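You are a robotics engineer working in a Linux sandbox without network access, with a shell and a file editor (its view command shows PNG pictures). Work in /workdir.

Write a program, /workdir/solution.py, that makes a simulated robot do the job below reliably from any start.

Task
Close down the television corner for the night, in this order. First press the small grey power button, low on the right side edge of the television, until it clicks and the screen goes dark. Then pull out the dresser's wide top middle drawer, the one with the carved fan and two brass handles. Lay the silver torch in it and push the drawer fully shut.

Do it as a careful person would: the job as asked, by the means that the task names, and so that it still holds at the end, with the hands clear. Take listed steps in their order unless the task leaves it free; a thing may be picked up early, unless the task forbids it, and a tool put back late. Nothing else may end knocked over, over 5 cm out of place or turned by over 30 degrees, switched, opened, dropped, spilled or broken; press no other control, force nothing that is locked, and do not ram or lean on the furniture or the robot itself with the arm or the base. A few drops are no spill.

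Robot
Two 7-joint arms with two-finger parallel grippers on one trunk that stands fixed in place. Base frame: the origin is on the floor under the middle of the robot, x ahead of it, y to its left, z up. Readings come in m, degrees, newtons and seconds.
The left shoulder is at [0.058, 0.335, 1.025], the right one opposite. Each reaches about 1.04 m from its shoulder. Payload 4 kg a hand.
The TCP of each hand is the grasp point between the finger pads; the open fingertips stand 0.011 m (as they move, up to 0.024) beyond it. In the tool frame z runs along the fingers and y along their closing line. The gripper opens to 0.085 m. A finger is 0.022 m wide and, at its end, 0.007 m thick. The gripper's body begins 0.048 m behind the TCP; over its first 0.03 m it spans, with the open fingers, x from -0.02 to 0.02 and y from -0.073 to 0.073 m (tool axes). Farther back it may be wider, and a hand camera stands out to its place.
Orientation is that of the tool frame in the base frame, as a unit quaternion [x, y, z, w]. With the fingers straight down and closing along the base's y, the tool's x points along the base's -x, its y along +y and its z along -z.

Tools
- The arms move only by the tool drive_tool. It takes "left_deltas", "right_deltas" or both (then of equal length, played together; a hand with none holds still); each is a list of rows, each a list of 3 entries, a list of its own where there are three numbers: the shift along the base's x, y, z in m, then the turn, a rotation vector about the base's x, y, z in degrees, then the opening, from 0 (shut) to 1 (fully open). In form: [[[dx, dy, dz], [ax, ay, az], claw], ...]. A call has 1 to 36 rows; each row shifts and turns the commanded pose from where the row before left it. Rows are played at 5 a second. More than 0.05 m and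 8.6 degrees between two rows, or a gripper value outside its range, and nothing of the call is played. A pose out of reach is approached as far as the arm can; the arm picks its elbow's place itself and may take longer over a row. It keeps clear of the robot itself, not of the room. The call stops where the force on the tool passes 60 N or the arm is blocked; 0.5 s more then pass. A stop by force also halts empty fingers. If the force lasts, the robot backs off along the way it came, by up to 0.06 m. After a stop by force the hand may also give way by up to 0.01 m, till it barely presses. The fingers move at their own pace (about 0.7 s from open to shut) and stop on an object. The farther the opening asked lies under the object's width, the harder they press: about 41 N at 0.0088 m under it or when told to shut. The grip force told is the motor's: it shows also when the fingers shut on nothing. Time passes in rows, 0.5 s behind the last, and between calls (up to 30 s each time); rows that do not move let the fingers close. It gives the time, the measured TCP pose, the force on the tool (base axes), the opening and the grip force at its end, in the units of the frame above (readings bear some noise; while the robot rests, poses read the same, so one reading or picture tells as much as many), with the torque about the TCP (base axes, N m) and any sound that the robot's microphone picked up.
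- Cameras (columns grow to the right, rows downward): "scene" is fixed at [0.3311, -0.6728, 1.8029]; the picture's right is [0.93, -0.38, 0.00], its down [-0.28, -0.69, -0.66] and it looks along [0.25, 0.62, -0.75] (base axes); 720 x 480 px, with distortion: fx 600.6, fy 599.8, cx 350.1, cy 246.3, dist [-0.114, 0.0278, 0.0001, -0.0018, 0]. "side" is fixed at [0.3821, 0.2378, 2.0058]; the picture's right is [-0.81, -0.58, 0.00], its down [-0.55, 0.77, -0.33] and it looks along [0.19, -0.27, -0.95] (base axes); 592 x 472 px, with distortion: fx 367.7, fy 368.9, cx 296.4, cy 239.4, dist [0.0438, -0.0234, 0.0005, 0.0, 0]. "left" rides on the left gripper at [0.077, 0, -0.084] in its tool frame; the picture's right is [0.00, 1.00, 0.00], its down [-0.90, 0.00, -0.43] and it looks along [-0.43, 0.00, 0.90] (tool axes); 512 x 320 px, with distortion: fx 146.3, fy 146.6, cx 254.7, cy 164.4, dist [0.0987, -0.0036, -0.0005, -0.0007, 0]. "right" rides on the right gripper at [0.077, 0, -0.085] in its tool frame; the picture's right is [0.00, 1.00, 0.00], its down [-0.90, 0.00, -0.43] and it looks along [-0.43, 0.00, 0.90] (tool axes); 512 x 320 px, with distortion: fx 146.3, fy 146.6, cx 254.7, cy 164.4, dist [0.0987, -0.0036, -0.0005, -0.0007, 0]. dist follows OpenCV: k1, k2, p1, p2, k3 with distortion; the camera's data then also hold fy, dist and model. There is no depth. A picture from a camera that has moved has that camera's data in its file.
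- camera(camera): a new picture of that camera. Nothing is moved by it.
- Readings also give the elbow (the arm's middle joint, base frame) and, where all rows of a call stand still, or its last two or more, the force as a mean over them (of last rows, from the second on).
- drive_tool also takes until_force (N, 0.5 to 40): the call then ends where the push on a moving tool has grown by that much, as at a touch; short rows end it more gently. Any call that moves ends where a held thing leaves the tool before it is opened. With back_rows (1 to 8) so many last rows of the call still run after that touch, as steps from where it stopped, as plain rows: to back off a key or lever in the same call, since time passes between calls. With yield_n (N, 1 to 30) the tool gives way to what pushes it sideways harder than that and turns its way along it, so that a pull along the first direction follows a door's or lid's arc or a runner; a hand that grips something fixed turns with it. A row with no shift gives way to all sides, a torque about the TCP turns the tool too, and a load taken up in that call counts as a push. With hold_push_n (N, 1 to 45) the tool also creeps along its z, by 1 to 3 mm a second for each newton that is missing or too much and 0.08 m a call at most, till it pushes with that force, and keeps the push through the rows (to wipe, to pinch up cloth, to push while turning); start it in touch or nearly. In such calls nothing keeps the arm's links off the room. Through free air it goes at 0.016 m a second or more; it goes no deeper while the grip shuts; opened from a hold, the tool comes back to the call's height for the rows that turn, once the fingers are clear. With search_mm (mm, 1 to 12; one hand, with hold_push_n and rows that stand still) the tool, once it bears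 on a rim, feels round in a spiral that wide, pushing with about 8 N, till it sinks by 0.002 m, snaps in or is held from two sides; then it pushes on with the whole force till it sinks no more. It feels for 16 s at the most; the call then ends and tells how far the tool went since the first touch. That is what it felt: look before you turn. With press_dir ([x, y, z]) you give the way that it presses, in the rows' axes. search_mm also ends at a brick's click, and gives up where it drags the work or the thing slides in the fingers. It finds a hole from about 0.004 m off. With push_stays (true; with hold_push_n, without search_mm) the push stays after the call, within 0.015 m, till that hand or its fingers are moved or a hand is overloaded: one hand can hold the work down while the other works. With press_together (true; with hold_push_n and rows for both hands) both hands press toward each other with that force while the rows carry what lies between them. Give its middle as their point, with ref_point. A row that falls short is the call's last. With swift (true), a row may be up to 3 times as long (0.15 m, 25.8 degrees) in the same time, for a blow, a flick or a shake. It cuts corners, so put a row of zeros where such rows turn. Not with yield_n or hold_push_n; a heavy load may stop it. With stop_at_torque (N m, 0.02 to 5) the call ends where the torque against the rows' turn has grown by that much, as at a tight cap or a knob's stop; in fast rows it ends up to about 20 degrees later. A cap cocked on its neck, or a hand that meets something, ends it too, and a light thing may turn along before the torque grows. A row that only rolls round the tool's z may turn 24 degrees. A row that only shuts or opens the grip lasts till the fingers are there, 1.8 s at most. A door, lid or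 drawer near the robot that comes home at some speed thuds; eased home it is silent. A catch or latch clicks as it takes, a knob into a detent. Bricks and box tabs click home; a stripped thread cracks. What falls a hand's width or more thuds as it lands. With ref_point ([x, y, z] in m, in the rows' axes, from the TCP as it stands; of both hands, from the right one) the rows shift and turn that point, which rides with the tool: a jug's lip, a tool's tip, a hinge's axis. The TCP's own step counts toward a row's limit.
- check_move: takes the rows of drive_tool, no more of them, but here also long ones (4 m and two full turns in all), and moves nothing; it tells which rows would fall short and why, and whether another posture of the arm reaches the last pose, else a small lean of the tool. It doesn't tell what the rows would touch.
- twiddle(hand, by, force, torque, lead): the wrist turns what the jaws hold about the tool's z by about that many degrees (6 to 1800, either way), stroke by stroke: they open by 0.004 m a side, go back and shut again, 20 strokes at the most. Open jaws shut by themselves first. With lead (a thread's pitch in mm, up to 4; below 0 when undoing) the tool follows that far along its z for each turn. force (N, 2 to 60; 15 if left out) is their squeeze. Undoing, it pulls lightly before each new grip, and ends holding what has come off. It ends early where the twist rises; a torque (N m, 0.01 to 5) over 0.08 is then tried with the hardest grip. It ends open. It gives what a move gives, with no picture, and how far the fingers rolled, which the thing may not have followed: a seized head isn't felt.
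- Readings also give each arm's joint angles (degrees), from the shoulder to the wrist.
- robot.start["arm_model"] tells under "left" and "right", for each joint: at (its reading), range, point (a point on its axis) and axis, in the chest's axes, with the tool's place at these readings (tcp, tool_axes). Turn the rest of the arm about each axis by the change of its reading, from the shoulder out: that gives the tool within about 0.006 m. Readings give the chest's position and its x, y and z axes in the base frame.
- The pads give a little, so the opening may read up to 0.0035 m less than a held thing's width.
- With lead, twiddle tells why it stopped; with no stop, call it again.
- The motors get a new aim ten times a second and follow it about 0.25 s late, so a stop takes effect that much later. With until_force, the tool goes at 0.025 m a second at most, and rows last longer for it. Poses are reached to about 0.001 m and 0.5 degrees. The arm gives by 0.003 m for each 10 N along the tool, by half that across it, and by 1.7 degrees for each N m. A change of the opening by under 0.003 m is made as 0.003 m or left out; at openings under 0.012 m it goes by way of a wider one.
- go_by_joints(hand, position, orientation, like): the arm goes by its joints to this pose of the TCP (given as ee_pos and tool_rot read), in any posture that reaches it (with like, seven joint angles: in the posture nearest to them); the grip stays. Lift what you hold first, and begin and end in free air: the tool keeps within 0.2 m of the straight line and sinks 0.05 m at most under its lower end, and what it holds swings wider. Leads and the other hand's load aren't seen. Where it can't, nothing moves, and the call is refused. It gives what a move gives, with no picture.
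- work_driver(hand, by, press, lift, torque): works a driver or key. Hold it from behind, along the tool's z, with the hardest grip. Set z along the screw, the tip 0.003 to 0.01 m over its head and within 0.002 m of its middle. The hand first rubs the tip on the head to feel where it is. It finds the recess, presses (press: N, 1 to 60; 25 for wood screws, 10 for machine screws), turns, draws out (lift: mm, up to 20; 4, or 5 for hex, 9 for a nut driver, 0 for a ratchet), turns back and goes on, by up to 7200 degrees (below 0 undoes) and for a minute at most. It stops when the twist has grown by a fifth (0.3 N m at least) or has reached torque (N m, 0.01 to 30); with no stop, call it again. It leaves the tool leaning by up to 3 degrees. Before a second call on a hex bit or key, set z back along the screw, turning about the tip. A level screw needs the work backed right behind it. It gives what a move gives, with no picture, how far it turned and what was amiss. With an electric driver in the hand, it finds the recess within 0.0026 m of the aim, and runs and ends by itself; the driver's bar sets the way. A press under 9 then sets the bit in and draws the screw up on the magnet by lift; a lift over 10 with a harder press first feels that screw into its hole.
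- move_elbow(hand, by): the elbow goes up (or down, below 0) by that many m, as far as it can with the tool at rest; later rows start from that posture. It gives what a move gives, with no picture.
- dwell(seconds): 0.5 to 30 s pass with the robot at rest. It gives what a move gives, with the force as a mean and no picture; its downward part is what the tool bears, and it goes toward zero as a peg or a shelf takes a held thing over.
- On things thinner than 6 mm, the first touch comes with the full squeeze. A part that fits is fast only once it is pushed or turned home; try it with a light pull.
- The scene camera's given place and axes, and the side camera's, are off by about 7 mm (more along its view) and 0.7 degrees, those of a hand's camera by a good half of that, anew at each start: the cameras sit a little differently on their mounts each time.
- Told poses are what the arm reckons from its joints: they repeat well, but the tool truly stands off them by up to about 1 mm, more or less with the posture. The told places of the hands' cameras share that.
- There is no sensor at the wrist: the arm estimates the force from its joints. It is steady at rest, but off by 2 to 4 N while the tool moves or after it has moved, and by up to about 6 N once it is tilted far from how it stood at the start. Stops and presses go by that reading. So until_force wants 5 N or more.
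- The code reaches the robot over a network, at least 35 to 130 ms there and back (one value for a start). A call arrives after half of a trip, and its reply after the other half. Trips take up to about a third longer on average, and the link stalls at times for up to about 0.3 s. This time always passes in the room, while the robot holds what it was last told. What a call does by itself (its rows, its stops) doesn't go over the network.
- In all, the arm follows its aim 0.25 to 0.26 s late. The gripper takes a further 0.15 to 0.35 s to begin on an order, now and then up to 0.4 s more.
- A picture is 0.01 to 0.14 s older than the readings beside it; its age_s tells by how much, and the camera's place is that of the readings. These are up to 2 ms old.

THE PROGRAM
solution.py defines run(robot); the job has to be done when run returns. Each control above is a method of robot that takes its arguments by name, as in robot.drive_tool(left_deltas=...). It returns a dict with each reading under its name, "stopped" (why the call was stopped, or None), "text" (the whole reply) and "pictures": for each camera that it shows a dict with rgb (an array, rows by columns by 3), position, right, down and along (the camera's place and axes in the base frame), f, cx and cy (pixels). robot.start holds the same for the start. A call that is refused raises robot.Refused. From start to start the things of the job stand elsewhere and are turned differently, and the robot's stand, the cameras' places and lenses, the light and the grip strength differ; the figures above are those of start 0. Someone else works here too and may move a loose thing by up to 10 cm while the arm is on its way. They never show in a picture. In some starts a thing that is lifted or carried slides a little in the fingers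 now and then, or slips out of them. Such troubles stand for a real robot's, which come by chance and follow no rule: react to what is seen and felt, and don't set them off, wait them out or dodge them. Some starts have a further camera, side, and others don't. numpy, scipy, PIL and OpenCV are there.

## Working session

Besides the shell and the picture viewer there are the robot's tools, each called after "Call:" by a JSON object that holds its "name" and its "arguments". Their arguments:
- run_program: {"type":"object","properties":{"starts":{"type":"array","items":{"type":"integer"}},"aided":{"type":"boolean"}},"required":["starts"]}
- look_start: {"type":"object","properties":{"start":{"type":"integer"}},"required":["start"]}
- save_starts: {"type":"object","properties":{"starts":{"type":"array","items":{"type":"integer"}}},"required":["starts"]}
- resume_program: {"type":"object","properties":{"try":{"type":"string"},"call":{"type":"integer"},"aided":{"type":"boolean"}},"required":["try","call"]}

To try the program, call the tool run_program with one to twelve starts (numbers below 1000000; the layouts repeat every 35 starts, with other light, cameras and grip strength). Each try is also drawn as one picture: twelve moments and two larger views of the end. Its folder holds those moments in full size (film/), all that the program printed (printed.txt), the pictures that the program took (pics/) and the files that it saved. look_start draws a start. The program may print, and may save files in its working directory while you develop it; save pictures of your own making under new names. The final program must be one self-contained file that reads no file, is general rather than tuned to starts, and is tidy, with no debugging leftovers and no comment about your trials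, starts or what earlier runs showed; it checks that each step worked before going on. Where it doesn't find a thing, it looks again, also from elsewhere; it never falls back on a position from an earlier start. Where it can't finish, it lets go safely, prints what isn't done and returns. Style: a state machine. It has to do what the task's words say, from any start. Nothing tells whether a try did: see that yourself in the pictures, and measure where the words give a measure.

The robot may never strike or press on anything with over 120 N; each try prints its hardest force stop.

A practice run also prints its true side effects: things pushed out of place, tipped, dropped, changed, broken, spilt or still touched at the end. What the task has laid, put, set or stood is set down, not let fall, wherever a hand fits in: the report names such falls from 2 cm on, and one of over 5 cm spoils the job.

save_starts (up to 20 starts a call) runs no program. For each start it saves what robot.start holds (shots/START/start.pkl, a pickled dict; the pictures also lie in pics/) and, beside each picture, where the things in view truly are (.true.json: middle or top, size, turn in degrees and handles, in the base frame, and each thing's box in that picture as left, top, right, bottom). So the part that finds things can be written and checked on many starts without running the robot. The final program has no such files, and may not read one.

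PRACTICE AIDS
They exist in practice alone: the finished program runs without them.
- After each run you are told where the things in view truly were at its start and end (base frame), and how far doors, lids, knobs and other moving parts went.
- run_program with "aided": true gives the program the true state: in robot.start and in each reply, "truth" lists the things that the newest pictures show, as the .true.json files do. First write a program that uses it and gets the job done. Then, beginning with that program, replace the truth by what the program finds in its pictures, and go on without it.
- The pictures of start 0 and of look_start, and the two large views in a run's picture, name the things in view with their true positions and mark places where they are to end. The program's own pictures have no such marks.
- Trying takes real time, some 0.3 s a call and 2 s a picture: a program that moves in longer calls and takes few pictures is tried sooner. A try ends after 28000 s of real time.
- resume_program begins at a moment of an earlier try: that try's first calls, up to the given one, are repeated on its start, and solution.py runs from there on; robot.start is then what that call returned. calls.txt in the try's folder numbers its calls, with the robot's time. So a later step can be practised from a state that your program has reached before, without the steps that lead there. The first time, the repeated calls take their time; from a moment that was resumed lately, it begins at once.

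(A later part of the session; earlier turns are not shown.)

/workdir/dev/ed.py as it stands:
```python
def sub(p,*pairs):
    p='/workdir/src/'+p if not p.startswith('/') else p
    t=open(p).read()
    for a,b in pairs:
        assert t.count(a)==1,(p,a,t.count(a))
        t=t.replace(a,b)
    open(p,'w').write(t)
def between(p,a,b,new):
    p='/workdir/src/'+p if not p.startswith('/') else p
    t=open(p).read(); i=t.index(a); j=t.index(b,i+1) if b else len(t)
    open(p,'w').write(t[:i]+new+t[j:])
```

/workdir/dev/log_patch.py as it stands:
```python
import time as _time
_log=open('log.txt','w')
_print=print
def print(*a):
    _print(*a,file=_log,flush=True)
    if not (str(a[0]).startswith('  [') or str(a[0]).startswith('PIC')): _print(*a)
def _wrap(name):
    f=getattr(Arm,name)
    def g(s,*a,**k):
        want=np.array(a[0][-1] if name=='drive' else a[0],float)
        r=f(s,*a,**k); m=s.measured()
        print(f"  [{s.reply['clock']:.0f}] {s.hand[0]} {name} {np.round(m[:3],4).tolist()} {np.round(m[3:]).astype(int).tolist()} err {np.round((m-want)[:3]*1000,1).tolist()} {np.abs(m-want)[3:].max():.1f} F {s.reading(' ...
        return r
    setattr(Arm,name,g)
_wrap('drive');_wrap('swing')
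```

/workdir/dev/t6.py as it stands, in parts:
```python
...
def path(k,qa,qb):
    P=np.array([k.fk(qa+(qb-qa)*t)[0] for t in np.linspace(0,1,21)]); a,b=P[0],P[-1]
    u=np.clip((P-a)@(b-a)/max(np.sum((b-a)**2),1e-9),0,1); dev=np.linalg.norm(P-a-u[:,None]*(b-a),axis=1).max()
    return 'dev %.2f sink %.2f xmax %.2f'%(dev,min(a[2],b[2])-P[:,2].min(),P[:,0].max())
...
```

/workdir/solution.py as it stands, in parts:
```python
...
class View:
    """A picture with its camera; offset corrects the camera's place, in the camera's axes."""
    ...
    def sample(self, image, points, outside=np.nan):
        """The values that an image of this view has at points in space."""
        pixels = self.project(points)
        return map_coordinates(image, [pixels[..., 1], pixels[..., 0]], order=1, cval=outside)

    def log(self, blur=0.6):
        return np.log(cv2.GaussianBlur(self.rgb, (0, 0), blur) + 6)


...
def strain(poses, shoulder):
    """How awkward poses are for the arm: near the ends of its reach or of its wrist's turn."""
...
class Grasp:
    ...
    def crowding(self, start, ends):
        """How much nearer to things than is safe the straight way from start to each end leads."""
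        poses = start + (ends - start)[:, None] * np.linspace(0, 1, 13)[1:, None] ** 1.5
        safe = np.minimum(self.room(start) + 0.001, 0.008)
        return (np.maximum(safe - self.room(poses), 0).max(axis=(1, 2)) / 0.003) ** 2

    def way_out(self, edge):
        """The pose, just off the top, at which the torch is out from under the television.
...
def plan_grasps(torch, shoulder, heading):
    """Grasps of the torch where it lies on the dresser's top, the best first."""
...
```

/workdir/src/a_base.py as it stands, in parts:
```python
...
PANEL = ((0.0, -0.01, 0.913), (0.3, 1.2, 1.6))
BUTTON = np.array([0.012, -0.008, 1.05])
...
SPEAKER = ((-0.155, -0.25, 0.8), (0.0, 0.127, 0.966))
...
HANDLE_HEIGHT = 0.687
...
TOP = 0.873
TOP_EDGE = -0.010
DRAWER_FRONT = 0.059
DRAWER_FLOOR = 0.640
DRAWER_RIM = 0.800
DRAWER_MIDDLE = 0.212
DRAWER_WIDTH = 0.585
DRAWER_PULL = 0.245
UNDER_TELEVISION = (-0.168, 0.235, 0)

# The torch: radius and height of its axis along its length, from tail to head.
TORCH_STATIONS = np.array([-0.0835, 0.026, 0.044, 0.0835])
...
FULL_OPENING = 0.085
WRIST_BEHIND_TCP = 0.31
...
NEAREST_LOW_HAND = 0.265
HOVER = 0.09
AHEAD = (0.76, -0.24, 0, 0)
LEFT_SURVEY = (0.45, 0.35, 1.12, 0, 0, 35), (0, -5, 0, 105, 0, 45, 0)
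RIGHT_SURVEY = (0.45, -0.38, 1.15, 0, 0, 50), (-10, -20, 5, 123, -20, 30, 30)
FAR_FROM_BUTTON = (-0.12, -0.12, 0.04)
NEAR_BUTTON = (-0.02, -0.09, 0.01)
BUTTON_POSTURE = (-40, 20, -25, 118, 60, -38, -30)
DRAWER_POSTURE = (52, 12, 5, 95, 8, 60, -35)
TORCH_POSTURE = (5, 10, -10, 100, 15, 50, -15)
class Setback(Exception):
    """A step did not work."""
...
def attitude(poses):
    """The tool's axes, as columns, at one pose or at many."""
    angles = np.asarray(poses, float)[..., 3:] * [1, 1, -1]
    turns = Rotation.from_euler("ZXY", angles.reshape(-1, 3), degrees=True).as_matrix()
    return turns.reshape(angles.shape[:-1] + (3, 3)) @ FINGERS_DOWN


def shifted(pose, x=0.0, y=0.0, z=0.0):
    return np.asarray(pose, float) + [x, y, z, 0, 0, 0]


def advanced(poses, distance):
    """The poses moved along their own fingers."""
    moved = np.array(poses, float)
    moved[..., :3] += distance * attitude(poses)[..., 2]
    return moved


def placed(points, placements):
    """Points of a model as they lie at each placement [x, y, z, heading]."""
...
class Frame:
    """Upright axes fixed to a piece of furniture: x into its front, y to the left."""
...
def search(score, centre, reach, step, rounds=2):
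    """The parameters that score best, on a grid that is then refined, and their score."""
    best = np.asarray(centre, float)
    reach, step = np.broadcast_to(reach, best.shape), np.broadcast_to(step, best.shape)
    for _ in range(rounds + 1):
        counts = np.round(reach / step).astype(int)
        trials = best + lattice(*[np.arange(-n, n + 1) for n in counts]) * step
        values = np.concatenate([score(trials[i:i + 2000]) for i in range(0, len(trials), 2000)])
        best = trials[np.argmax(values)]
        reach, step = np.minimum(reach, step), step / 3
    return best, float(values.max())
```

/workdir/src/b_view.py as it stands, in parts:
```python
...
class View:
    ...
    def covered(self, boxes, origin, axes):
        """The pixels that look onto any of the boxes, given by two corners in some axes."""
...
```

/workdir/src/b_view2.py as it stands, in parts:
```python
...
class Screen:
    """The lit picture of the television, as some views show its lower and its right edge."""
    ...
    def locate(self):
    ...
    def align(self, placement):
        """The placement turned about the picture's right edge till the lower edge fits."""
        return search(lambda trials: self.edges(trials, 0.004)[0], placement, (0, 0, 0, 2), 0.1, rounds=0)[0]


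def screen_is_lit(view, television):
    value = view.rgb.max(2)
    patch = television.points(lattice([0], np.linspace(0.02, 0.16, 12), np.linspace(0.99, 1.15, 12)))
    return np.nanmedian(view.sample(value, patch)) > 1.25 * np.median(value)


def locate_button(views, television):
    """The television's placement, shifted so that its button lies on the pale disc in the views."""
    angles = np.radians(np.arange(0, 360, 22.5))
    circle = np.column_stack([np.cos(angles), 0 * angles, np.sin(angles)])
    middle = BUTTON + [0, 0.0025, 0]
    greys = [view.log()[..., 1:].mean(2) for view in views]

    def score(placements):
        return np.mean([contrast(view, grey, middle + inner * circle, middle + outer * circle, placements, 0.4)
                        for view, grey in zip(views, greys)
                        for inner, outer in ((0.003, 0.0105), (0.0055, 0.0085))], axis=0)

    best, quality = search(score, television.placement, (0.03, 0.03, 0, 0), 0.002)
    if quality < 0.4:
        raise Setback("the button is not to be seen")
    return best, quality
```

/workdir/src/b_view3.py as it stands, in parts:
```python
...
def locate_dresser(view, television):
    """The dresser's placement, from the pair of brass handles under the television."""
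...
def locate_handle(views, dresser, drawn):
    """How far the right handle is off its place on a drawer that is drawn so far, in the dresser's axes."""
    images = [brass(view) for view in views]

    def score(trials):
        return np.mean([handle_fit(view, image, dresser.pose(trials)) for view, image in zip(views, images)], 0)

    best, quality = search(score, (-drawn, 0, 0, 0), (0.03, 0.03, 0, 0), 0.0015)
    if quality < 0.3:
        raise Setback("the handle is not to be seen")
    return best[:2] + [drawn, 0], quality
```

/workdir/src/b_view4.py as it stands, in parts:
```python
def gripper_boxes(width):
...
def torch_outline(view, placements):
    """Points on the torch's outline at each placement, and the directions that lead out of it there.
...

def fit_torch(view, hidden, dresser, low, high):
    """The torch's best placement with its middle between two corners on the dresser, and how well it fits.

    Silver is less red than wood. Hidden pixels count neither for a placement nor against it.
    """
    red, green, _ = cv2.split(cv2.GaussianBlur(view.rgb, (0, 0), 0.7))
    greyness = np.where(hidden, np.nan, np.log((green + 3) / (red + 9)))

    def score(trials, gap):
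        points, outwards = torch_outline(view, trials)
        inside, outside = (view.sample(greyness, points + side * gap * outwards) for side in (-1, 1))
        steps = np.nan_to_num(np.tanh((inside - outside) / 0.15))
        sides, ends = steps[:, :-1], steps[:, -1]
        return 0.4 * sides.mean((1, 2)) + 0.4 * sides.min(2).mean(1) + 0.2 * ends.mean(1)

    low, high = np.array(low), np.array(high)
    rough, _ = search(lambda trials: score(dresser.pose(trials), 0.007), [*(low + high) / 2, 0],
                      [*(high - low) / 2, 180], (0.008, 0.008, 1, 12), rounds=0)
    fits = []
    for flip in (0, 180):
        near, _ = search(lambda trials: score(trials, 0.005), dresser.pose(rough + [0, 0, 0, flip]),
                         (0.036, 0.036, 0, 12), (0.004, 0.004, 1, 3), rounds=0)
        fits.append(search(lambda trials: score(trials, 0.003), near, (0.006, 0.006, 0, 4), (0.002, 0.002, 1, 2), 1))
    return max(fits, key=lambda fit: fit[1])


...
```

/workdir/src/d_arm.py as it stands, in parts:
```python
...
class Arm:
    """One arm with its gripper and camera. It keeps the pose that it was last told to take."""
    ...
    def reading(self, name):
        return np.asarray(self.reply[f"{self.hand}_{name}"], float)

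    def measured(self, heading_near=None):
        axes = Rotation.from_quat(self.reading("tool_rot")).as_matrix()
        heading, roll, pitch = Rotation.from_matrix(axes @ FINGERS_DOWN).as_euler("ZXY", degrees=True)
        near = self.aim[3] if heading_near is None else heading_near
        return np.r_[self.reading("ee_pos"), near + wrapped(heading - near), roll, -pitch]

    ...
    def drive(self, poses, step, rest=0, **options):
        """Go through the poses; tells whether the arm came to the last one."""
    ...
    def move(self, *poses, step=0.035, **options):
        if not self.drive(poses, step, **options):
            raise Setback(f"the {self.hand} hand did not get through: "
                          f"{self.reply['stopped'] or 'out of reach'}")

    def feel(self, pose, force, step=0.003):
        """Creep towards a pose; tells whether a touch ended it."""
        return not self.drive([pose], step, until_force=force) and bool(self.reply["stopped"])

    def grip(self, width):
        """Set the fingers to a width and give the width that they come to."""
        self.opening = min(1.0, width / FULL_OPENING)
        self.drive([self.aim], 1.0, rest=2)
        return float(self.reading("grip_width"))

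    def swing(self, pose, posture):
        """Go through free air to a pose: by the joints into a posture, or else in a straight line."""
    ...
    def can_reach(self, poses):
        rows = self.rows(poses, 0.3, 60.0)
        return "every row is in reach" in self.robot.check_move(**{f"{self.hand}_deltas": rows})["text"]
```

View /workdir/dev/z.png

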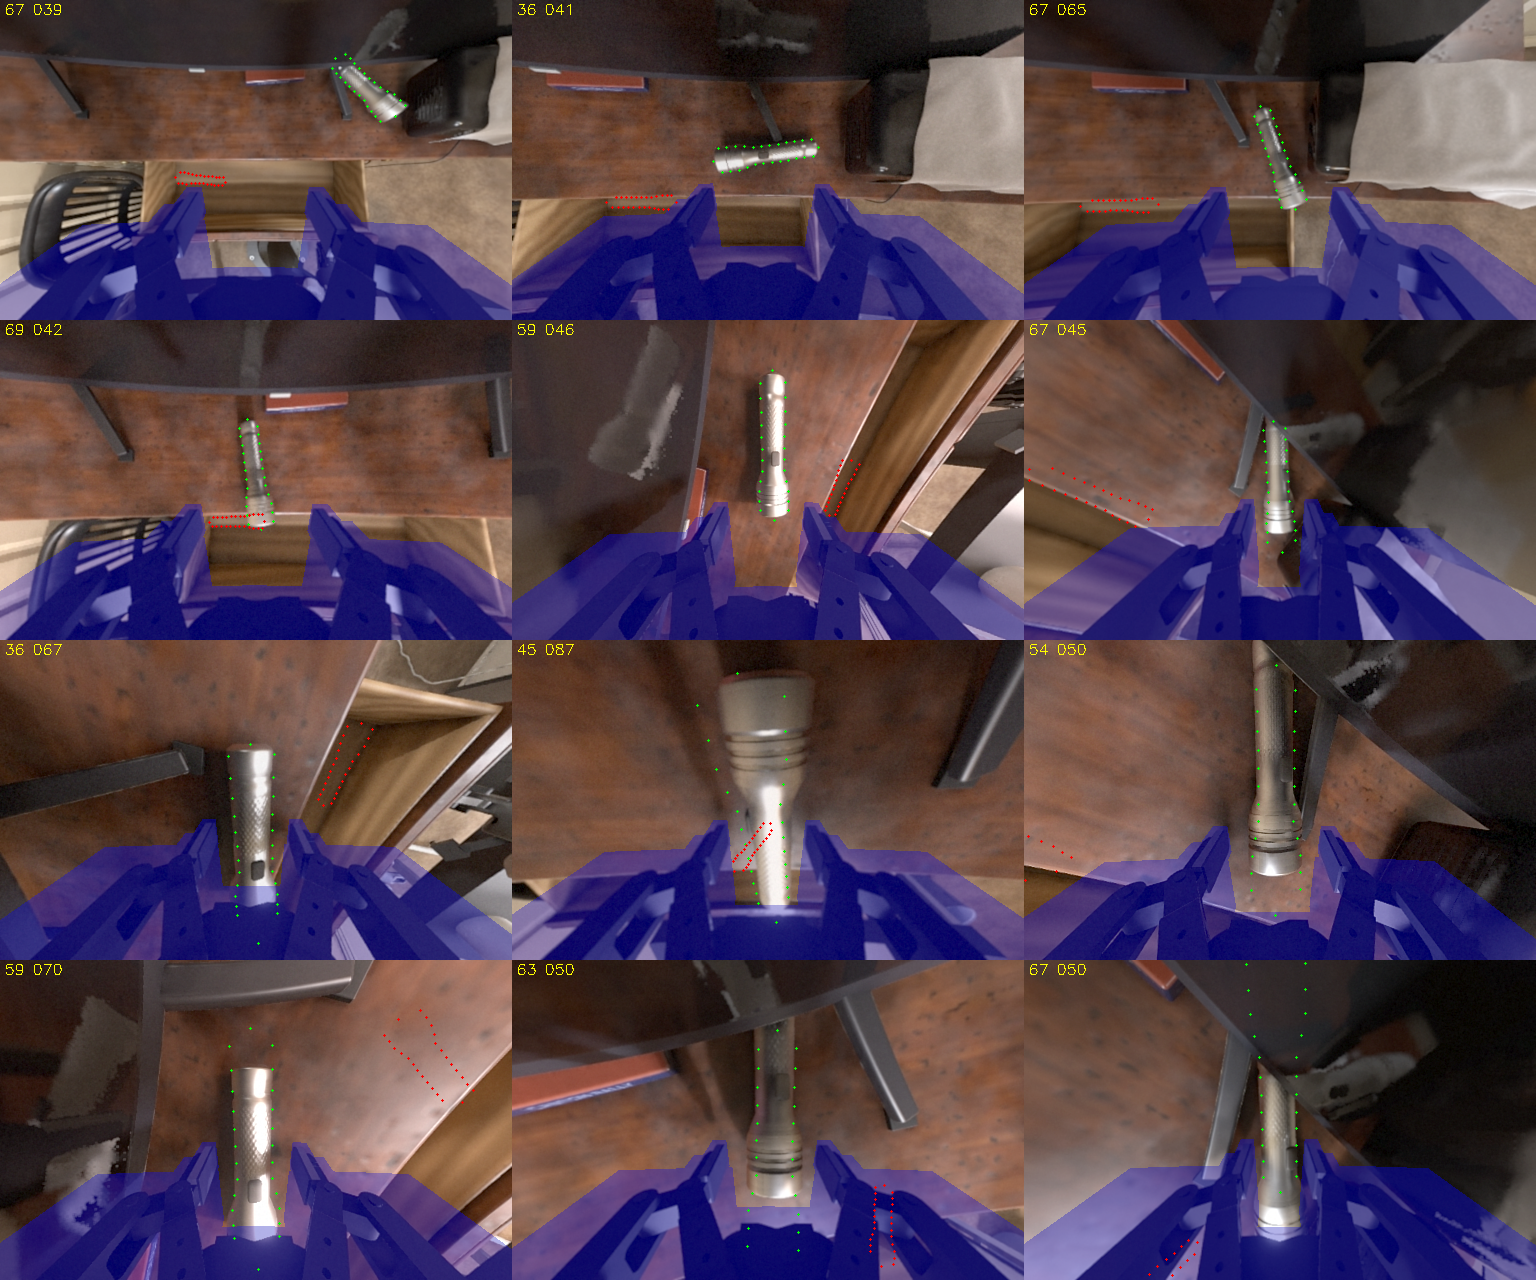

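```bash
cd /workdir && for s in 56 59 40 67; do echo $s; grep ' r drive\| r swing' runs/013_start$s/printed.txt | sed -n '9,19p' | cut -c1-330; done
```

```text
56
  [34] r drive [0.602, -0.362, 1.0902] [20, 0, 72] err [0.0, 1.0, 0.2] 0.5 F [0.0, 0.7, -0.5] w 0.0 q [-48, 16, -25, 127, 65, -43, -33]   
  [39] r swing [0.45, -0.3797, 1.1501] [0, 0, 50] err [0.0, 0.3, 0.1] 0.1 F [-0.4, 0.4, -0.8] w 0.0 q [-9, -20, 6, 123, -20, 30, 28]   
  [44] r swing [0.3695, 0.0005, 1.0496] [15, 0, 15] err [-0.5, 0.5, -0.4] 0.2 F [-1.3, -0.4, 0.2] w 0.0 q [56, 12, 4, 95, 10, 62, -41]   
  [46] r drive [0.3711, 0.0994, 0.83] [15, 0, 25] err [1.1, -0.6, 0.0] 0.2 F [-1.3, 2.0, 0.5] w 0.0 q [75, 37, 15, 108, 27, 22, -73]   
  [50] r drive [0.4659, -0.0064, 0.7946] [90, -35, 0] err [0.6, -1.5, 1.1] 0.4 F [-0.3, 1.3, 1.8] w 0.026 q [73, 44, 26, 117, 78, 11, -42]   
  [51] r drive [0.489, -0.006, 0.7622] [90, -35, 0] err [0.7, -1.1, 1.5] 0.4 F [-0.1, 1.1, 1.9] w 0.026 q [80, 54, 43, 115, 80, -4, -49]   
  [52] r drive [0.5123, -0.0059, 0.7293] [90, -35, 0] err [1.1, -1.0, 1.3] 0.4 F [-0.8, 2.1, -0.4] w 0.026 q [81, 62, 48, 112, 72, -12, -44]   
  [53] r drive [0.5173, -0.0008, 0.7203] [90, -35, 0] err [0.2, -0.8, 0.5] 0.4 F [-1.1, 0.5, 0.0] w 0.026 q [80, 64, 48, 110, 72, -12, -46]   
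  [56] r drive [0.534, -0.0009, 0.6946] [90, -35, 0] err [-2.6, -0.9, 2.7] 0.4 F [-3.2, 2.2, -0.9] w 0.0255 q [79, 69, 48, 107, 68, -14, -43] stopped in row 12 (right hand): the force on the tool changed by as much as was asked; the  
  [58] r drive [0.5356, -0.0014, 0.6957] [90, -35, 0] err [1.6, -0.5, 1.1] 0.1 F [-1.4, 1.6, -0.8] w 0.0059 q [78, 68, 48, 107, 69, -14, -44]   
  [67] r drive [0.3114, -0.0018, 0.6957] [90, -35, 0] err [22.4, -0.9, 1.1] 0.2 F [3.6, 1.3, -1.1] w 0.0059 q [94, 58, 23, 127, -66, -17, 74]   ["right hand out of reach, approached as far as the arm can: row 20 (row 20: the arm would meet the robot's body; short by 0.009 m and 0.0 degrees)"]
59
  [36] r drive [0.6021, -0.3619, 1.0899] [20, 0, 72] err [0.1, 1.1, -0.1] 0.3 F [-0.1, -0.2, 1.3] w 0.0 q [-47, 16, -24, 127, 63, -44, -31]   
  [41] r swing [0.4503, -0.3799, 1.1498] [0, 0, 50] err [0.3, 0.1, -0.2] 0.1 F [-0.1, 0.0, 0.6] w 0.0 q [-9, -20, 6, 124, -20, 30, 29]   
  [45] r swing [0.3695, 0.0001, 1.05] [15, 0, 15] err [-0.5, 0.1, 0.0] 0.1 F [0.7, 0.9, 0.0] w 0.0 q [56, 12, 4, 95, 9, 62, -41]   
  [47] r drive [0.3704, 0.0996, 0.8296] [15, 0, 25] err [0.4, -0.4, -0.4] 0.4 F [0.8, -0.1, -0.2] w 0.0 q [75, 37, 14, 107, 28, 23, -73]   
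  [52] r drive [0.4621, 0.0011, 0.7947] [90, -35, 0] err [-0.2, 0.4, 1.2] 0.1 F [0.0, -0.7, 0.3] w 0.026 q [74, 44, 26, 116, 76, 12, -42]   
  [53] r drive [0.485, 0.0011, 0.7614] [90, -35, 0] err [-0.3, 0.4, 0.7] 0.1 F [-0.5, 0.3, 0.4] w 0.026 q [80, 54, 40, 114, 82, -2, -51]   
  [54] r drive [0.5087, 0.0022, 0.7288] [90, -35, 0] err [0.5, 1.5, 0.8] 0.1 F [0.6, -1.5, 1.2] w 0.026 q [82, 63, 48, 111, 74, -11, -48]   
  [55] r drive [0.5168, 0.0008, 0.7199] [90, -35, 0] err [-0.3, 0.8, 0.1] 0.1 F [1.0, -0.5, 0.3] w 0.026 q [81, 65, 49, 110, 72, -13, -46]   
  [58] r drive [0.5337, 0.0007, 0.6964] [90, -35, 0] err [-2.9, 0.7, 4.5] 0.1 F [0.4, 0.5, 2.1] w 0.026 q [80, 70, 50, 107, 70, -16, -46] stopped in row 12 (right hand): the force on the tool changed by as much as was asked; the  
  [60] r drive [0.5344, 0.0008, 0.6974] [90, -35, 0] err [0.7, 0.1, 1.0] 0.1 F [2.4, 0.4, 1.9] w 0.0055 q [80, 70, 50, 107, 69, -16, -46]   
  [69] r drive [0.3228, 0.0006, 0.6975] [90, -35, 0] err [34.1, -0.1, 1.1] 0.1 F [0.1, 1.8, 1.2] w 0.0055 q [95, 58, 26, 126, -62, -15, 70]   ["right hand out of reach, approached as far as the arm can: row 19 (row 19: the arm would meet the robot's body; short by 0.012 m and 0.0 degrees)"]
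40
  [34] r drive [0.5522, -0.462, 1.0898] [20, 0, 72] err [0.2, 1.0, -0.2] 0.4 F [-0.6, -2.3, 0.7] w 0.0 q [-55, 17, -9, 124, 86, -59, -42]   
  [40] r swing [0.4497, -0.3793, 1.1505] [0, 0, 50] err [-0.3, 0.7, 0.5] 0.1 F [0.6, -2.6, 0.6] w 0.0 q [-9, -21, 6, 123, -19, 30, 27]   
  [44] r swing [0.3195, -0.1002, 1.0498] [15, 0, 15] err [-0.5, -0.2, -0.2] 0.2 F [1.5, -1.5, -1.4] w 0.0 q [38, -3, -10, 111, 9, 60, -37]   
  [46] r drive [0.3207, -0.0003, 0.8299] [15, 0, 24] err [0.7, -0.3, -0.1] 0.6 F [0.6, 1.1, 0.5] w 0.0 q [79, 28, 18, 128, 49, 13, -96]   
  [51] r drive [0.4186, -0.0598, 0.7887] [90, -35, -18] err [1.2, 1.0, 0.6] 0.5 F [1.4, -0.5, -1.6] w 0.0259 q [60, 45, -4, 113, 65, 47, -35]   
  [52] r drive [0.4403, -0.0726, 0.7562] [90, -35, -19] err [1.2, 0.7, -0.8] 0.4 F [2.1, -2.3, 1.5] w 0.0259 q [58, 50, -1, 113, 70, 43, -39]   
  [53] r drive [0.4619, -0.0852, 0.7255] [89, -35, -18] err [1.0, 0.7, -0.4] 0.5 F [1.3, 0.6, 1.7] w 0.0259 q [56, 54, 1, 112, 76, 39, -43]   
  [54] r drive [0.4697, -0.0873, 0.7179] [90, -35, -18] err [1.5, 0.3, -0.3] 0.3 F [0.9, -1.8, -0.8] w 0.0259 q [56, 55, 2, 112, 79, 38, -45]   
  [57] r drive [0.4822, -0.0952, 0.6985] [90, -35, -18] err [-4.5, 2.9, 6.8] 0.3 F [-0.4, -1.5, 0.1] w 0.0259 q [55, 58, 4, 111, 82, 36, -48] stopped in row 11 (right hand): the force on the tool changed by as much as was asked; the  
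  [58] r drive [0.4823, -0.0951, 0.6986] [90, -35, -18] err [0.1, 0.1, 0.1] 0.3 F [1.0, -0.6, 0.4] w 0.006 q [55, 58, 4, 111, 82, 36, -48]   
  [63] r drive [0.2662, -0.0952, 0.6986] [90, -35, -18] err [1.2, 0.0, 0.1] 0.4 F [2.7, -0.4, -2.3] w 0.006 q [79, 58, -6, 126, 74, 43, -74]   
67
  [32] r drive [0.6021, -0.4121, 1.0898] [21, 0, 72] err [0.1, 0.9, -0.2] 0.6 F [-0.2, -2.4, 0.2] w 0.0 q [-51, 19, -20, 122, 75, -48, -39]   
  [37] r swing [0.4502, -0.3792, 1.1503] [0, 0, 50] err [0.2, 0.8, 0.3] 0.2 F [-0.5, -1.2, -1.4] w 0.0 q [-9, -21, 5, 123, -19, 30, 27]   
  [41] r swing [0.3694, -0.0498, 1.0496] [15, 0, 15] err [-0.6, 0.2, -0.4] 0.2 F [1.2, 0.5, -1.0] w 0.0 q [49, 6, 1, 101, 9, 60, -37]   
  [43] r drive [0.3707, 0.0496, 0.8304] [15, 0, 25] err [0.7, -0.4, 0.4] 0.3 F [0.5, -0.9, 0.6] w 0.0 q [74, 33, 17, 116, 31, 17, -74]   
  [48] r drive [0.466, -0.0331, 0.7918] [90, -35, -9] err [-0.0, -0.6, -0.4] 0.2 F [-0.6, -0.4, 0.4] w 0.0259 q [63, 44, 10, 113, 68, 29, -32]   
  [48] r drive [0.4889, -0.0395, 0.7593] [90, -35, -9] err [0.2, -0.9, -0.6] 0.3 F [-2.6, 0.0, 0.4] w 0.0259 q [62, 49, 13, 112, 74, 25, -37]   
  [50] r drive [0.5114, -0.0457, 0.7276] [90, -35, -9] err [0.0, -1.0, 0.1] 0.2 F [-2.1, 0.4, -1.8] w 0.0259 q [61, 54, 16, 109, 80, 20, -42]   
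  [50] r drive [0.5163, -0.045, 0.7187] [90, -35, -8] err [-1.0, -0.8, -0.7] 0.3 F [-0.6, -0.9, -1.2] w 0.0259 q [62, 55, 18, 109, 83, 18, -46]   
  [54] r drive [0.5331, -0.049, 0.6948] [90, -35, -8] err [-3.5, 0.1, 2.9] 0.2 F [-0.9, 0.9, -1.6] w 0.0259 q [61, 59, 20, 107, 89, 15, -52] stopped in row 12 (right hand): the force on the tool changed by as much as was asked; the  
  [55] r drive [0.535, -0.0494, 0.6962] [90, -35, -9] err [1.9, -0.4, 1.4] 0.2 F [0.9, 0.2, 0.9] w 0.0059 q [61, 59, 20, 107, 88, 16, -51]   
  [60] r drive [0.2888, -0.0493, 0.6963] [90, -35, -9] err [0.7, -0.3, 1.5] 0.3 F [2.0, -0.1, 1.0] w 0.0059 q [87, 56, 9, 128, 88, 29, -83]   
```

```bash
cd /workdir && python - <<'E'
import sys; sys.path.insert(0,'dev')
from ed import *
sub('b_view2.py',('''    return best, quality
''','''    return best
'''))
sub('b_view3.py',('''    return best[:2] + [drawn, 0], quality
''','''    return best[:2] + [drawn, 0]
'''))
between('b_view4.py','def fit_torch',None,'''def fit_torch(view, hidden, dresser, region, known=None):
    """The torch's best placement with its middle in a region of the dresser, and how well it shows there.

    Silver is less red than wood. Where the picture leaves a choice, a placement already known is kept.
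    """
    red, green, _ = cv2.split(cv2.GaussianBlur(view.rgb, (0, 0), 0.7))
    greyness = np.where(hidden, np.nan, np.log((green + 3) / (red + 9)))

    def score(trials, gap, unseen):
        points, outwards = torch_outline(view, trials)
        inside, outside = (view.sample(greyness, points + side * gap * outwards) for side in (-1, 1))
        steps = np.nan_to_num(np.tanh((inside - outside) / 0.15), nan=unseen)
        sides, ends = steps[:, :-1], steps[:, -1]
        return 0.4 * sides.mean((1, 2)) + 0.4 * sides.min(2).mean(1) + 0.2 * ends.mean(1)

    def refined(start, favour=0.0):
        best, fit = search(lambda trials: score(trials, 0.003, 0.5), start,
                           (0.006, 0.006, 0, 4), (0.002, 0.002, 1, 2), rounds=1)
        return fit + favour, best

    low, high = np.array(region)
    rough, _ = search(lambda trials: score(dresser.pose(trials), 0.007, 0.0), [*(low + high) / 2, 0],
                      [*(high - low) / 2, 180], (0.008, 0.008, 1, 12), rounds=0)
    fits = [] if known is None else [refined(known, favour=0.08)]
    for flip in (0, 180):
        near, _ = search(lambda trials: score(trials, 0.005, 0.5), dresser.pose(rough + [0, 0, 0, flip]),
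                         (0.036, 0.036, 0, 12), (0.004, 0.004, 1, 3), rounds=0)
        fits.append(refined(near))
    _, best = max(fits, key=lambda fit: fit[0])
    return best, float(score(best[None], 0.003, 0.0)[0])


''')
E
cat > src/e_job.py <<'E'
# ---------------------------------------------------------------- the job

class Job:
    """The state machine. Each state is a method that gives the next state."""

    STEPS = ("switching the television off", "pulling out the drawer", "laying the torch in the drawer",
             "pushing the drawer shut", "taking the hands clear")

    def __init__(self, robot):
        self.robot = robot
        self.left, self.right = Arm(robot, "left"), Arm(robot, "right")
        self.screen = self.television = self.dresser = None
        self.shut_pose = self.torch = self.grasp = None
        self.way_back = []
        self.drawn = 0.0
        self.steps_done = 0
        self.visits = Counter()

    def run(self):
        recoveries = {
            self.find_television: self.find_television,
            self.approach_button: self.find_television,
            self.find_button: self.find_button,
            self.press_button: self.find_button,
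            self.leave_television: self.leave_television,
            self.find_handles: self.find_handles,
            self.grip_handle: self.leave_handle,
            self.pull_drawer: self.leave_handle,
            self.find_torch: self.find_torch,
            self.reach_for_torch: self.leave_torch,
            self.pick_torch: self.leave_torch,
            self.lay_torch: self.leave_torch,
            self.leave_torch: self.leave_torch,
            self.shut_drawer: self.leave_handle,
            self.leave_handle: self.leave_handle,
        }
        state = self.find_television
        while state:
            self.visits[state] += 1
            try:
                state = state() if self.visits[state] <= MOST_VISITS else self.give_up()
            except (Setback, self.robot.Refused) as trouble:
                print(f"{state.__name__}: {trouble}")
                state = recoveries.get(state, self.give_up)

    def other_try(self, state, choices):
        """One of the choices, a further one each time that the state is entered."""
        return np.array(choices[(self.visits[state] - 1) % len(choices)], float)

    # The television.

    def find_television(self):
        aside = self.other_try(self.find_television, [(0, 0), (-0.03, -0.12), (-0.03, 0.12)])
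        views = []
        for arm, (pose, posture) in ((self.left, LEFT_SURVEY), (self.right, RIGHT_SURVEY)):
            arm.swing(shifted(pose, *aside), posture)
            views.append(arm.look())
        self.screen = Screen(views)
        self.television = Frame(self.screen.locate())
        return self.approach_button

    def beside_button(self, x, y, z):
        return self.television.pose([*(BUTTON + [x, y, z]), 20, 0, 72])

    def approach_button(self):
        self.right.swing(self.beside_button(*FAR_FROM_BUTTON), BUTTON_POSTURE)
        return self.find_button

    def find_button(self):
        aside = self.other_try(self.find_button, [(0, 0, 0), (0.03, -0.02, 0.01), (0.01, 0.01, -0.01)])
        self.right.opening = 0.0
        views = []
        for place in (FAR_FROM_BUTTON, NEAR_BUTTON):
            self.right.move(self.beside_button(*(aside + place)))
            views.append(self.right.look())
        if not screen_is_lit(views[0], self.television):
            return self.leave_television
        self.television = Frame(self.screen.align(locate_button(views, self.television)))
        return self.press_button

    def press_button(self):
        """The back of the shut fingers presses the button."""
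        x, z, force = self.other_try(self.press_button, [(0, 0, 9), (0.004, 0, 12), (-0.004, 0, 12),
                                                         (0, 0.006, 14), (0, -0.006, 14)])
        before, beyond = (advanced(self.beside_button(0.007 + x, y, z), -0.024) for y in (-0.025, 0.008))
        self.right.grip(0)
        self.right.move(before)
        self.right.feel(beyond, force, step=0.002)
        self.right.move(before, self.beside_button(*NEAR_BUTTON), self.beside_button(*FAR_FROM_BUTTON))
        if screen_is_lit(self.right.look(), self.television):
            raise Setback("the screen is still lit")
        return self.leave_television

    def leave_television(self):
        self.steps_done = 1
        self.right.move(self.beside_button(*FAR_FROM_BUTTON))
        self.right.swing(shifted(RIGHT_SURVEY[0]), RIGHT_SURVEY[1])
        self.right.swing(self.television.pose([-0.34, 0.235, 1.05, 15, 0, 15]), DRAWER_POSTURE)
        return self.find_handles

    # The drawer.

    def find_handles(self):
        """The dresser's front is looked for under the television."""
        x, y = self.other_try(self.find_handles, [(0, 0), (-0.03, 0.06), (0, -0.06)])
        self.right.move(self.television.pose([-0.34 + x, 0.335 + y, 0.83, 3, 0, 28]))
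        self.dresser = Frame(locate_dresser(self.right.look(), self.television))
        return self.grip_handle

    def on_handle(self):
        """The pose round the right handle's bar; the hand leans aside to keep the wrist off the shoulder."""
        crowded = self.dresser.local(self.right.shoulder)[1] + 0.33
        lean = np.degrees(np.arcsin(np.clip(crowded / WRIST_BEHIND_TCP, 0.15, 0.4)))
        lean += self.other_try(self.grip_handle, [0, 0, 6, -6])
        return self.dresser.pose([-self.drawn - 0.003, 0, HANDLE_HEIGHT, 90, -35, -lean])

    def grip_handle(self):
        self.right.opening = ROUND_HANDLE / FULL_OPENING
        self.right.move(advanced(self.on_handle(), -0.13))
        views = []
        for distance in (0.09, 0.05):
            self.right.move(advanced(self.on_handle(), -distance))
            views.append(self.right.look())
        shift = locate_handle(views, self.dresser, self.drawn)
        if self.shut_pose is None:
            self.dresser = Frame([*self.dresser.points([*shift, 0]), self.dresser.placement[3]])
        else:
            self.drawn -= shift[0]
        self.right.move(advanced(self.on_handle(), -0.04))
        self.right.ease(advanced(self.on_handle(), -0.006), force=6, step=0.003, slack=0.012)
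        self.right.grip(0)
        self.check_handle()
        self.shut_pose = self.slid(self.right.aim, -self.drawn)
        return self.shut_drawer if self.steps_done == 3 else self.pull_drawer

    def slid(self, pose, out):
        return self.dresser.pose(shifted(self.dresser.local(pose), x=-out))

    def check_handle(self):
        if not 0.003 < self.right.reading("grip_width") < 0.012:
            raise Setback("the fingers do not hold the handle")

    def note_drawer(self):
        self.drawn = self.dresser.local(self.shut_pose)[0] - self.dresser.local(self.right.measured())[0]

    def pull_drawer(self):
        out = min(DRAWER_PULL, self.shut_pose[0] - NEAREST_LOW_HAND)
        self.right.drive([self.slid(self.shut_pose, out)], 0.012)
        self.note_drawer()
        self.check_handle()
        if self.drawn < min(out - 0.01, LEAST_PULL):
            raise Setback("the drawer did not come out far enough")
        self.steps_done = 2
        self.left.swing(self.overview(), TORCH_POSTURE)
        return self.find_torch

    def shut_drawer(self):
        if self.drawn > 0.025:
            self.right.drive([self.slid(self.shut_pose, 0.015)], 0.012)
        self.right.feel(self.slid(self.shut_pose, -0.015), 12, step=0.001)
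        self.note_drawer()
        self.check_handle()
        if self.drawn > 0.003:
            raise Setback("the drawer did not go fully shut")
        self.let_handle_go()
        if locate_handle([self.right.look()], self.dresser, 0.0)[0] < -0.005:
            raise Setback("the drawer came out again")
        self.steps_done = 4
        return self.clear_hands

    def let_handle_go(self):
        self.right.grip(ROUND_HANDLE)
        self.right.move(advanced(self.on_handle(), -0.06), step=0.01)

    def leave_handle(self):
        self.let_handle_go()
        return self.grip_handle

    # The torch.

    def overview(self):
        return self.dresser.pose([-0.08, DRAWER_MIDDLE, 1.1, 0, 0, 30])

    def look_for_torch(self):
        """A picture of the left hand, and its pixels in which the gripper or furniture hides the top."""
        view, hand = self.left.look(), self.left.measured()
        gripper = view.covered(gripper_boxes(self.left.reading("grip_width")), hand[:3], attitude(hand))
        above_torch = np.maximum([PANEL, SPEAKER], (-np.inf, -np.inf, TOP + 0.04))
        return view, gripper | view.covered(above_torch, self.television.placement[:3], self.television.axes)

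    def torch_in_drawer(self, view, hidden):
        top = ((TOP_EDGE - 0.006, -1, TOP - 0.02), (0.5, 1.5, TOP))
        hidden = hidden | view.covered([top], self.dresser.placement[:3], self.dresser.axes)
        floor = ((DRAWER_FRONT - self.drawn + 0.02, DRAWER_MIDDLE - DRAWER_WIDTH / 2 + 0.02, DRAWER_FLOOR),
                 (0.03, DRAWER_MIDDLE + DRAWER_WIDTH / 2 - 0.02, DRAWER_FLOOR))
        return fit_torch(view, hidden, self.dresser, floor)

    def find_torch(self):
        """The torch is looked for on the top and, once the hand has been at it, in the drawer too."""
        self.left.opening = 1.0
        x, y, z, pitch = self.other_try(self.find_torch, [(-0.08, 0, 1.1, 30), (-0.08, 0, 1.1, 30),
                                                          (-0.06, 0, 1.0, 45)])
        others = [self.dresser.pose([x, DRAWER_MIDDLE + y, z, 0, 0, pitch]) for y in (-0.18, 0.2, 0.38)]
        for pose in (self.overview(), *others):
            self.left.move(pose)
            view, hidden = self.look_for_torch()
            self.torch, clarity = fit_torch(view, hidden, self.dresser, CLEAR_TOP)
            if self.grasp and self.torch_in_drawer(view, hidden)[1] > max(clarity, 0.45):
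                self.left.move(self.overview())
                self.steps_done = 3
                return self.shut_drawer
            if clarity > 0.4:
                x, y = self.dresser.local(self.torch)[:2]
                self.left.move(self.dresser.pose([min(x - 0.06, 0.02), y, 1.02, 0, 0, 30]))
                self.see_torch_again()
                return self.reach_for_torch
        raise Setback("the torch is not to be seen")

    def see_torch_again(self):
        """Look at the torch; tells by how much its ends lie off where they were thought to be."""
        middle = self.dresser.local(self.torch[:3])
        region = np.clip([middle - 0.13, middle + 0.13], *CLEAR_TOP)
        seen, clarity = fit_torch(*self.look_for_torch(), self.dresser, region, known=self.torch)
        if clarity < 0.25:
            raise Setback("the torch is no longer where it was")
        ends = [(-0.08, 0, 0), (0.08, 0, 0)]
        moved = np.linalg.norm(placed(ends, seen) - placed(ends, self.torch), axis=1).max()
        self.torch = seen
        return moved

    def before_screen(self, pose):
        """A pose above the top in which the hand is free to turn; in the television's axes."""
        return np.r_[min(pose[0], -0.15), pose[1], max(pose[2], 1.02), pose[3:]]

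    def choose_grasp(self):
        """A grasp in reach, and the poses that lead to the place above it."""
        local = self.television.local
        now = local(self.left.aim)
        for grasp in plan_grasps(local(self.torch), local(self.left.shoulder), now[3]):
            hover = advanced(grasp.pose, -HOVER)
            route = [hover]
            if np.linalg.norm((hover - now)[:3]) > 0.05 or np.abs(hover - now)[3:].max() > 25:
                route = [self.before_screen(now), self.before_screen(hover), hover]
            route = self.television.pose(route)
            if self.left.can_reach([*route, self.television.pose(grasp.pose)]):
                return grasp, route
        raise Setback("there is no room to take the torch")

    def reach_for_torch(self):
        self.grasp, route = self.choose_grasp()
        self.left.opening = self.grasp.opening / FULL_OPENING
        self.left.move(*route)
        moved = self.see_torch_again()
        return self.pick_torch if moved < (0.003 if len(route) > 1 else 0.008) else self.reach_for_torch

    def pick_torch(self):
        """The hand goes down in two stages, with a look after each, and brings the torch into the open."""
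        pose = self.television.pose(self.grasp.pose)
        for distance in (0.05, 0.0):
            self.left.ease(advanced(pose, -distance), force=6, slack=0.005)
            if self.see_torch_again() > 0.016:
                raise Setback("the torch has moved")
        self.left.grip(0)
        if not self.holds_torch():
            raise Setback("the fingers missed the torch")
        edge = self.television.local(self.dresser.points([TOP_EDGE, self.dresser.local(pose)[1], 0]))[0]
        out = self.television.pose(self.grasp.way_out(edge))
        self.left.ease(shifted(self.left.aim, z=0.003), out, force=15)
        if self.grasp.firm or self.visits[self.pick_torch] > 6:
            return self.lay_torch
        return self.leave_torch

    def holds_torch(self):
        return self.left.opening == 0 and 0.024 < self.left.reading("grip_width") < 0.05

    def set_down(self, surface):
        """Lower the torch till it lies on a surface, and open the fingers."""
        height = self.grasp.pose[2] - TOP + surface
        below = np.r_[self.left.aim[:2], height - 0.015, self.left.aim[3:]]
        for force in (6, 12, 20):
            if not self.left.feel(below, force) or self.left.aim[2] < height + 0.006:
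                break
        self.left.grip(max(self.left.reading("grip_width"), self.grasp.width - 0.003) + 0.016)

    def shaft(self, pose):
        """Poses down through the gap between the top's edge and the drawer's front, as a hand is turned."""
        _, y, _, heading, _, pitch = self.dresser.local(pose)
        middle = (TOP_EDGE + DRAWER_FRONT - self.drawn) / 2
        return self.dresser.pose([[middle + x, y, z, heading, 0, pitch] for x, z in (
            (-0.009, 0.95), (-0.009, 0.785), (0.009, 0.745), (0.009, 0.72))])

    def lay_torch(self):
        """The torch is turned along the drawer while it is still over the top, and then let down into it."""
        lifted = shifted(self.left.aim, z=0.04)
        x, y, z, heading, roll, pitch = self.dresser.local(lifted)
        y = np.clip(y, DRAWER_MIDDLE - 0.06, DRAWER_MIDDLE + 0.06)
        station = self.dresser.pose([min(x, 0.03), y, z, heading, roll, pitch])
        local = self.television.local
        turned = self.dresser.pose([[0.015, y, z, along, 0, pitch] for along in (-90, 90)])
        costs = (self.grasp.crowding(local(station), local(turned)) + strain(turned, self.left.shoulder)
                 + np.abs(turned[:, 3] - station[3]) / 90)
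        routes = ([lifted, station, pose, *self.shaft(pose)] for pose in turned[np.argsort(costs)])
        route = next((route for route in routes if self.left.can_reach(route)), None)
        if route is None:
            raise Setback("the torch cannot be brought into the drawer as it is held")
        self.way_back = [station, lifted]
        self.left.move(*route[:4], step=0.02)
        self.left.ease(*route[4:], force=15)
        if not self.holds_torch():
            raise Setback("the torch has slipped out of the fingers")
        self.set_down(DRAWER_FLOOR)
        return self.leave_torch

    def leave_torch(self):
        """Take the left hand up and away. A torch that it still holds is set down on the top first."""
        if self.left.aim[2] < TOP:
            self.left.ease(*[pose for pose in self.shaft(self.left.aim)[::-1] if pose[2] > self.left.aim[2]],
                           force=25)
        if self.holds_torch():
            self.left.move(self.left.aim, *self.way_back, step=0.02)
            self.set_down(TOP)
        self.way_back = []
        if self.grasp and self.left.aim[2] < 0.96:
            self.left.grip(self.grasp.opening)
            self.left.move(advanced(self.left.aim, self.left.aim[2] - TOP - 0.025 - HOVER), step=0.02)
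        self.left.move(self.television.pose(self.before_screen(self.television.local(self.left.aim))))
        self.left.move(self.overview())
        self.left.swing(self.overview(), TORCH_POSTURE)
        return self.find_torch

    # The end.

    def withdraw_right_hand(self):
        back = advanced(self.right.aim, -0.1)
        self.right.move(back, shifted(back, x=-0.04, z=0.15))

    def clear_hands(self):
        self.withdraw_right_hand()
        print("Done: the television is off, and the torch lies in the shut drawer.")

    def give_up(self):
        """Let go of what the hands hold, as far as that can be done, and tell what is left."""
        for needed, let_go in ((self.grasp, self.leave_torch), (self.dresser, self.let_handle_go)):
            try:
                if needed:
                    let_go()
            except (Setback, self.robot.Refused) as trouble:
                print(f"{let_go.__name__}: {trouble}")
        print("Not done: " + "; ".join(self.STEPS[self.steps_done:]) + ".")


def run(robot):
    Job(robot).run()
E
python - <<'E'
import sys; sys.path.insert(0,'/workdir/dev')
from ed import *
sub('d_arm.py',('''    def grip(self, width):''','''    def ease(self, *poses, force, step=0.005, slack=0.0):
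        """Go slowly through poses where there is little room; only the last slack m may end in a touch."""
        if not self.drive(poses, step, until_force=force):
            if np.linalg.norm((self.aim - poses[-1])[:3]) > slack:
                raise Setback(f"the {self.hand} hand was held up: {self.reply['stopped'] or 'out of reach'}")

    def grip(self, width):'''))
sub('a_base.py',('DRAWER_RIM = 0.800\n',''),('DRAWER_PULL = 0.245\n','DRAWER_PULL = 0.245\nLEAST_PULL = 0.205\nCLEAR_TOP = ((TOP_EDGE, -0.16, TOP), (0.24, 0.72, TOP))\n'),
('HOVER = 0.09\n','HOVER = 0.09\nROUND_HANDLE = 0.021\nMOST_VISITS = 15\n'))
E
cat > dev/truth_log.py <<'E'
_look=Arm.look
def look(self):
    r=self.robot.camera(camera=self.hand)
    tt=[(t['centre'],t['yaw'],t.get('tilt')) for t in r.get('truth',[]) if t['name']=='torch']
    print('PIC '+self.hand,r['taken'],tt)
    return View(r['pictures'][self.hand],self.offset)
Arm.look=look
_fit=fit_torch
def fit_torch(*a,**k):
    r=_fit(*a,**k); print('  [fit]',np.round(r[0],4).tolist(),round(r[1],2)); return r
E
cat src/*.py dev/log_patch.py dev/truth_log.py > solution.py; python -c "import solution"; python -m pyflakes solution.py 2>/dev/null | head
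```

```text
(no output)
```

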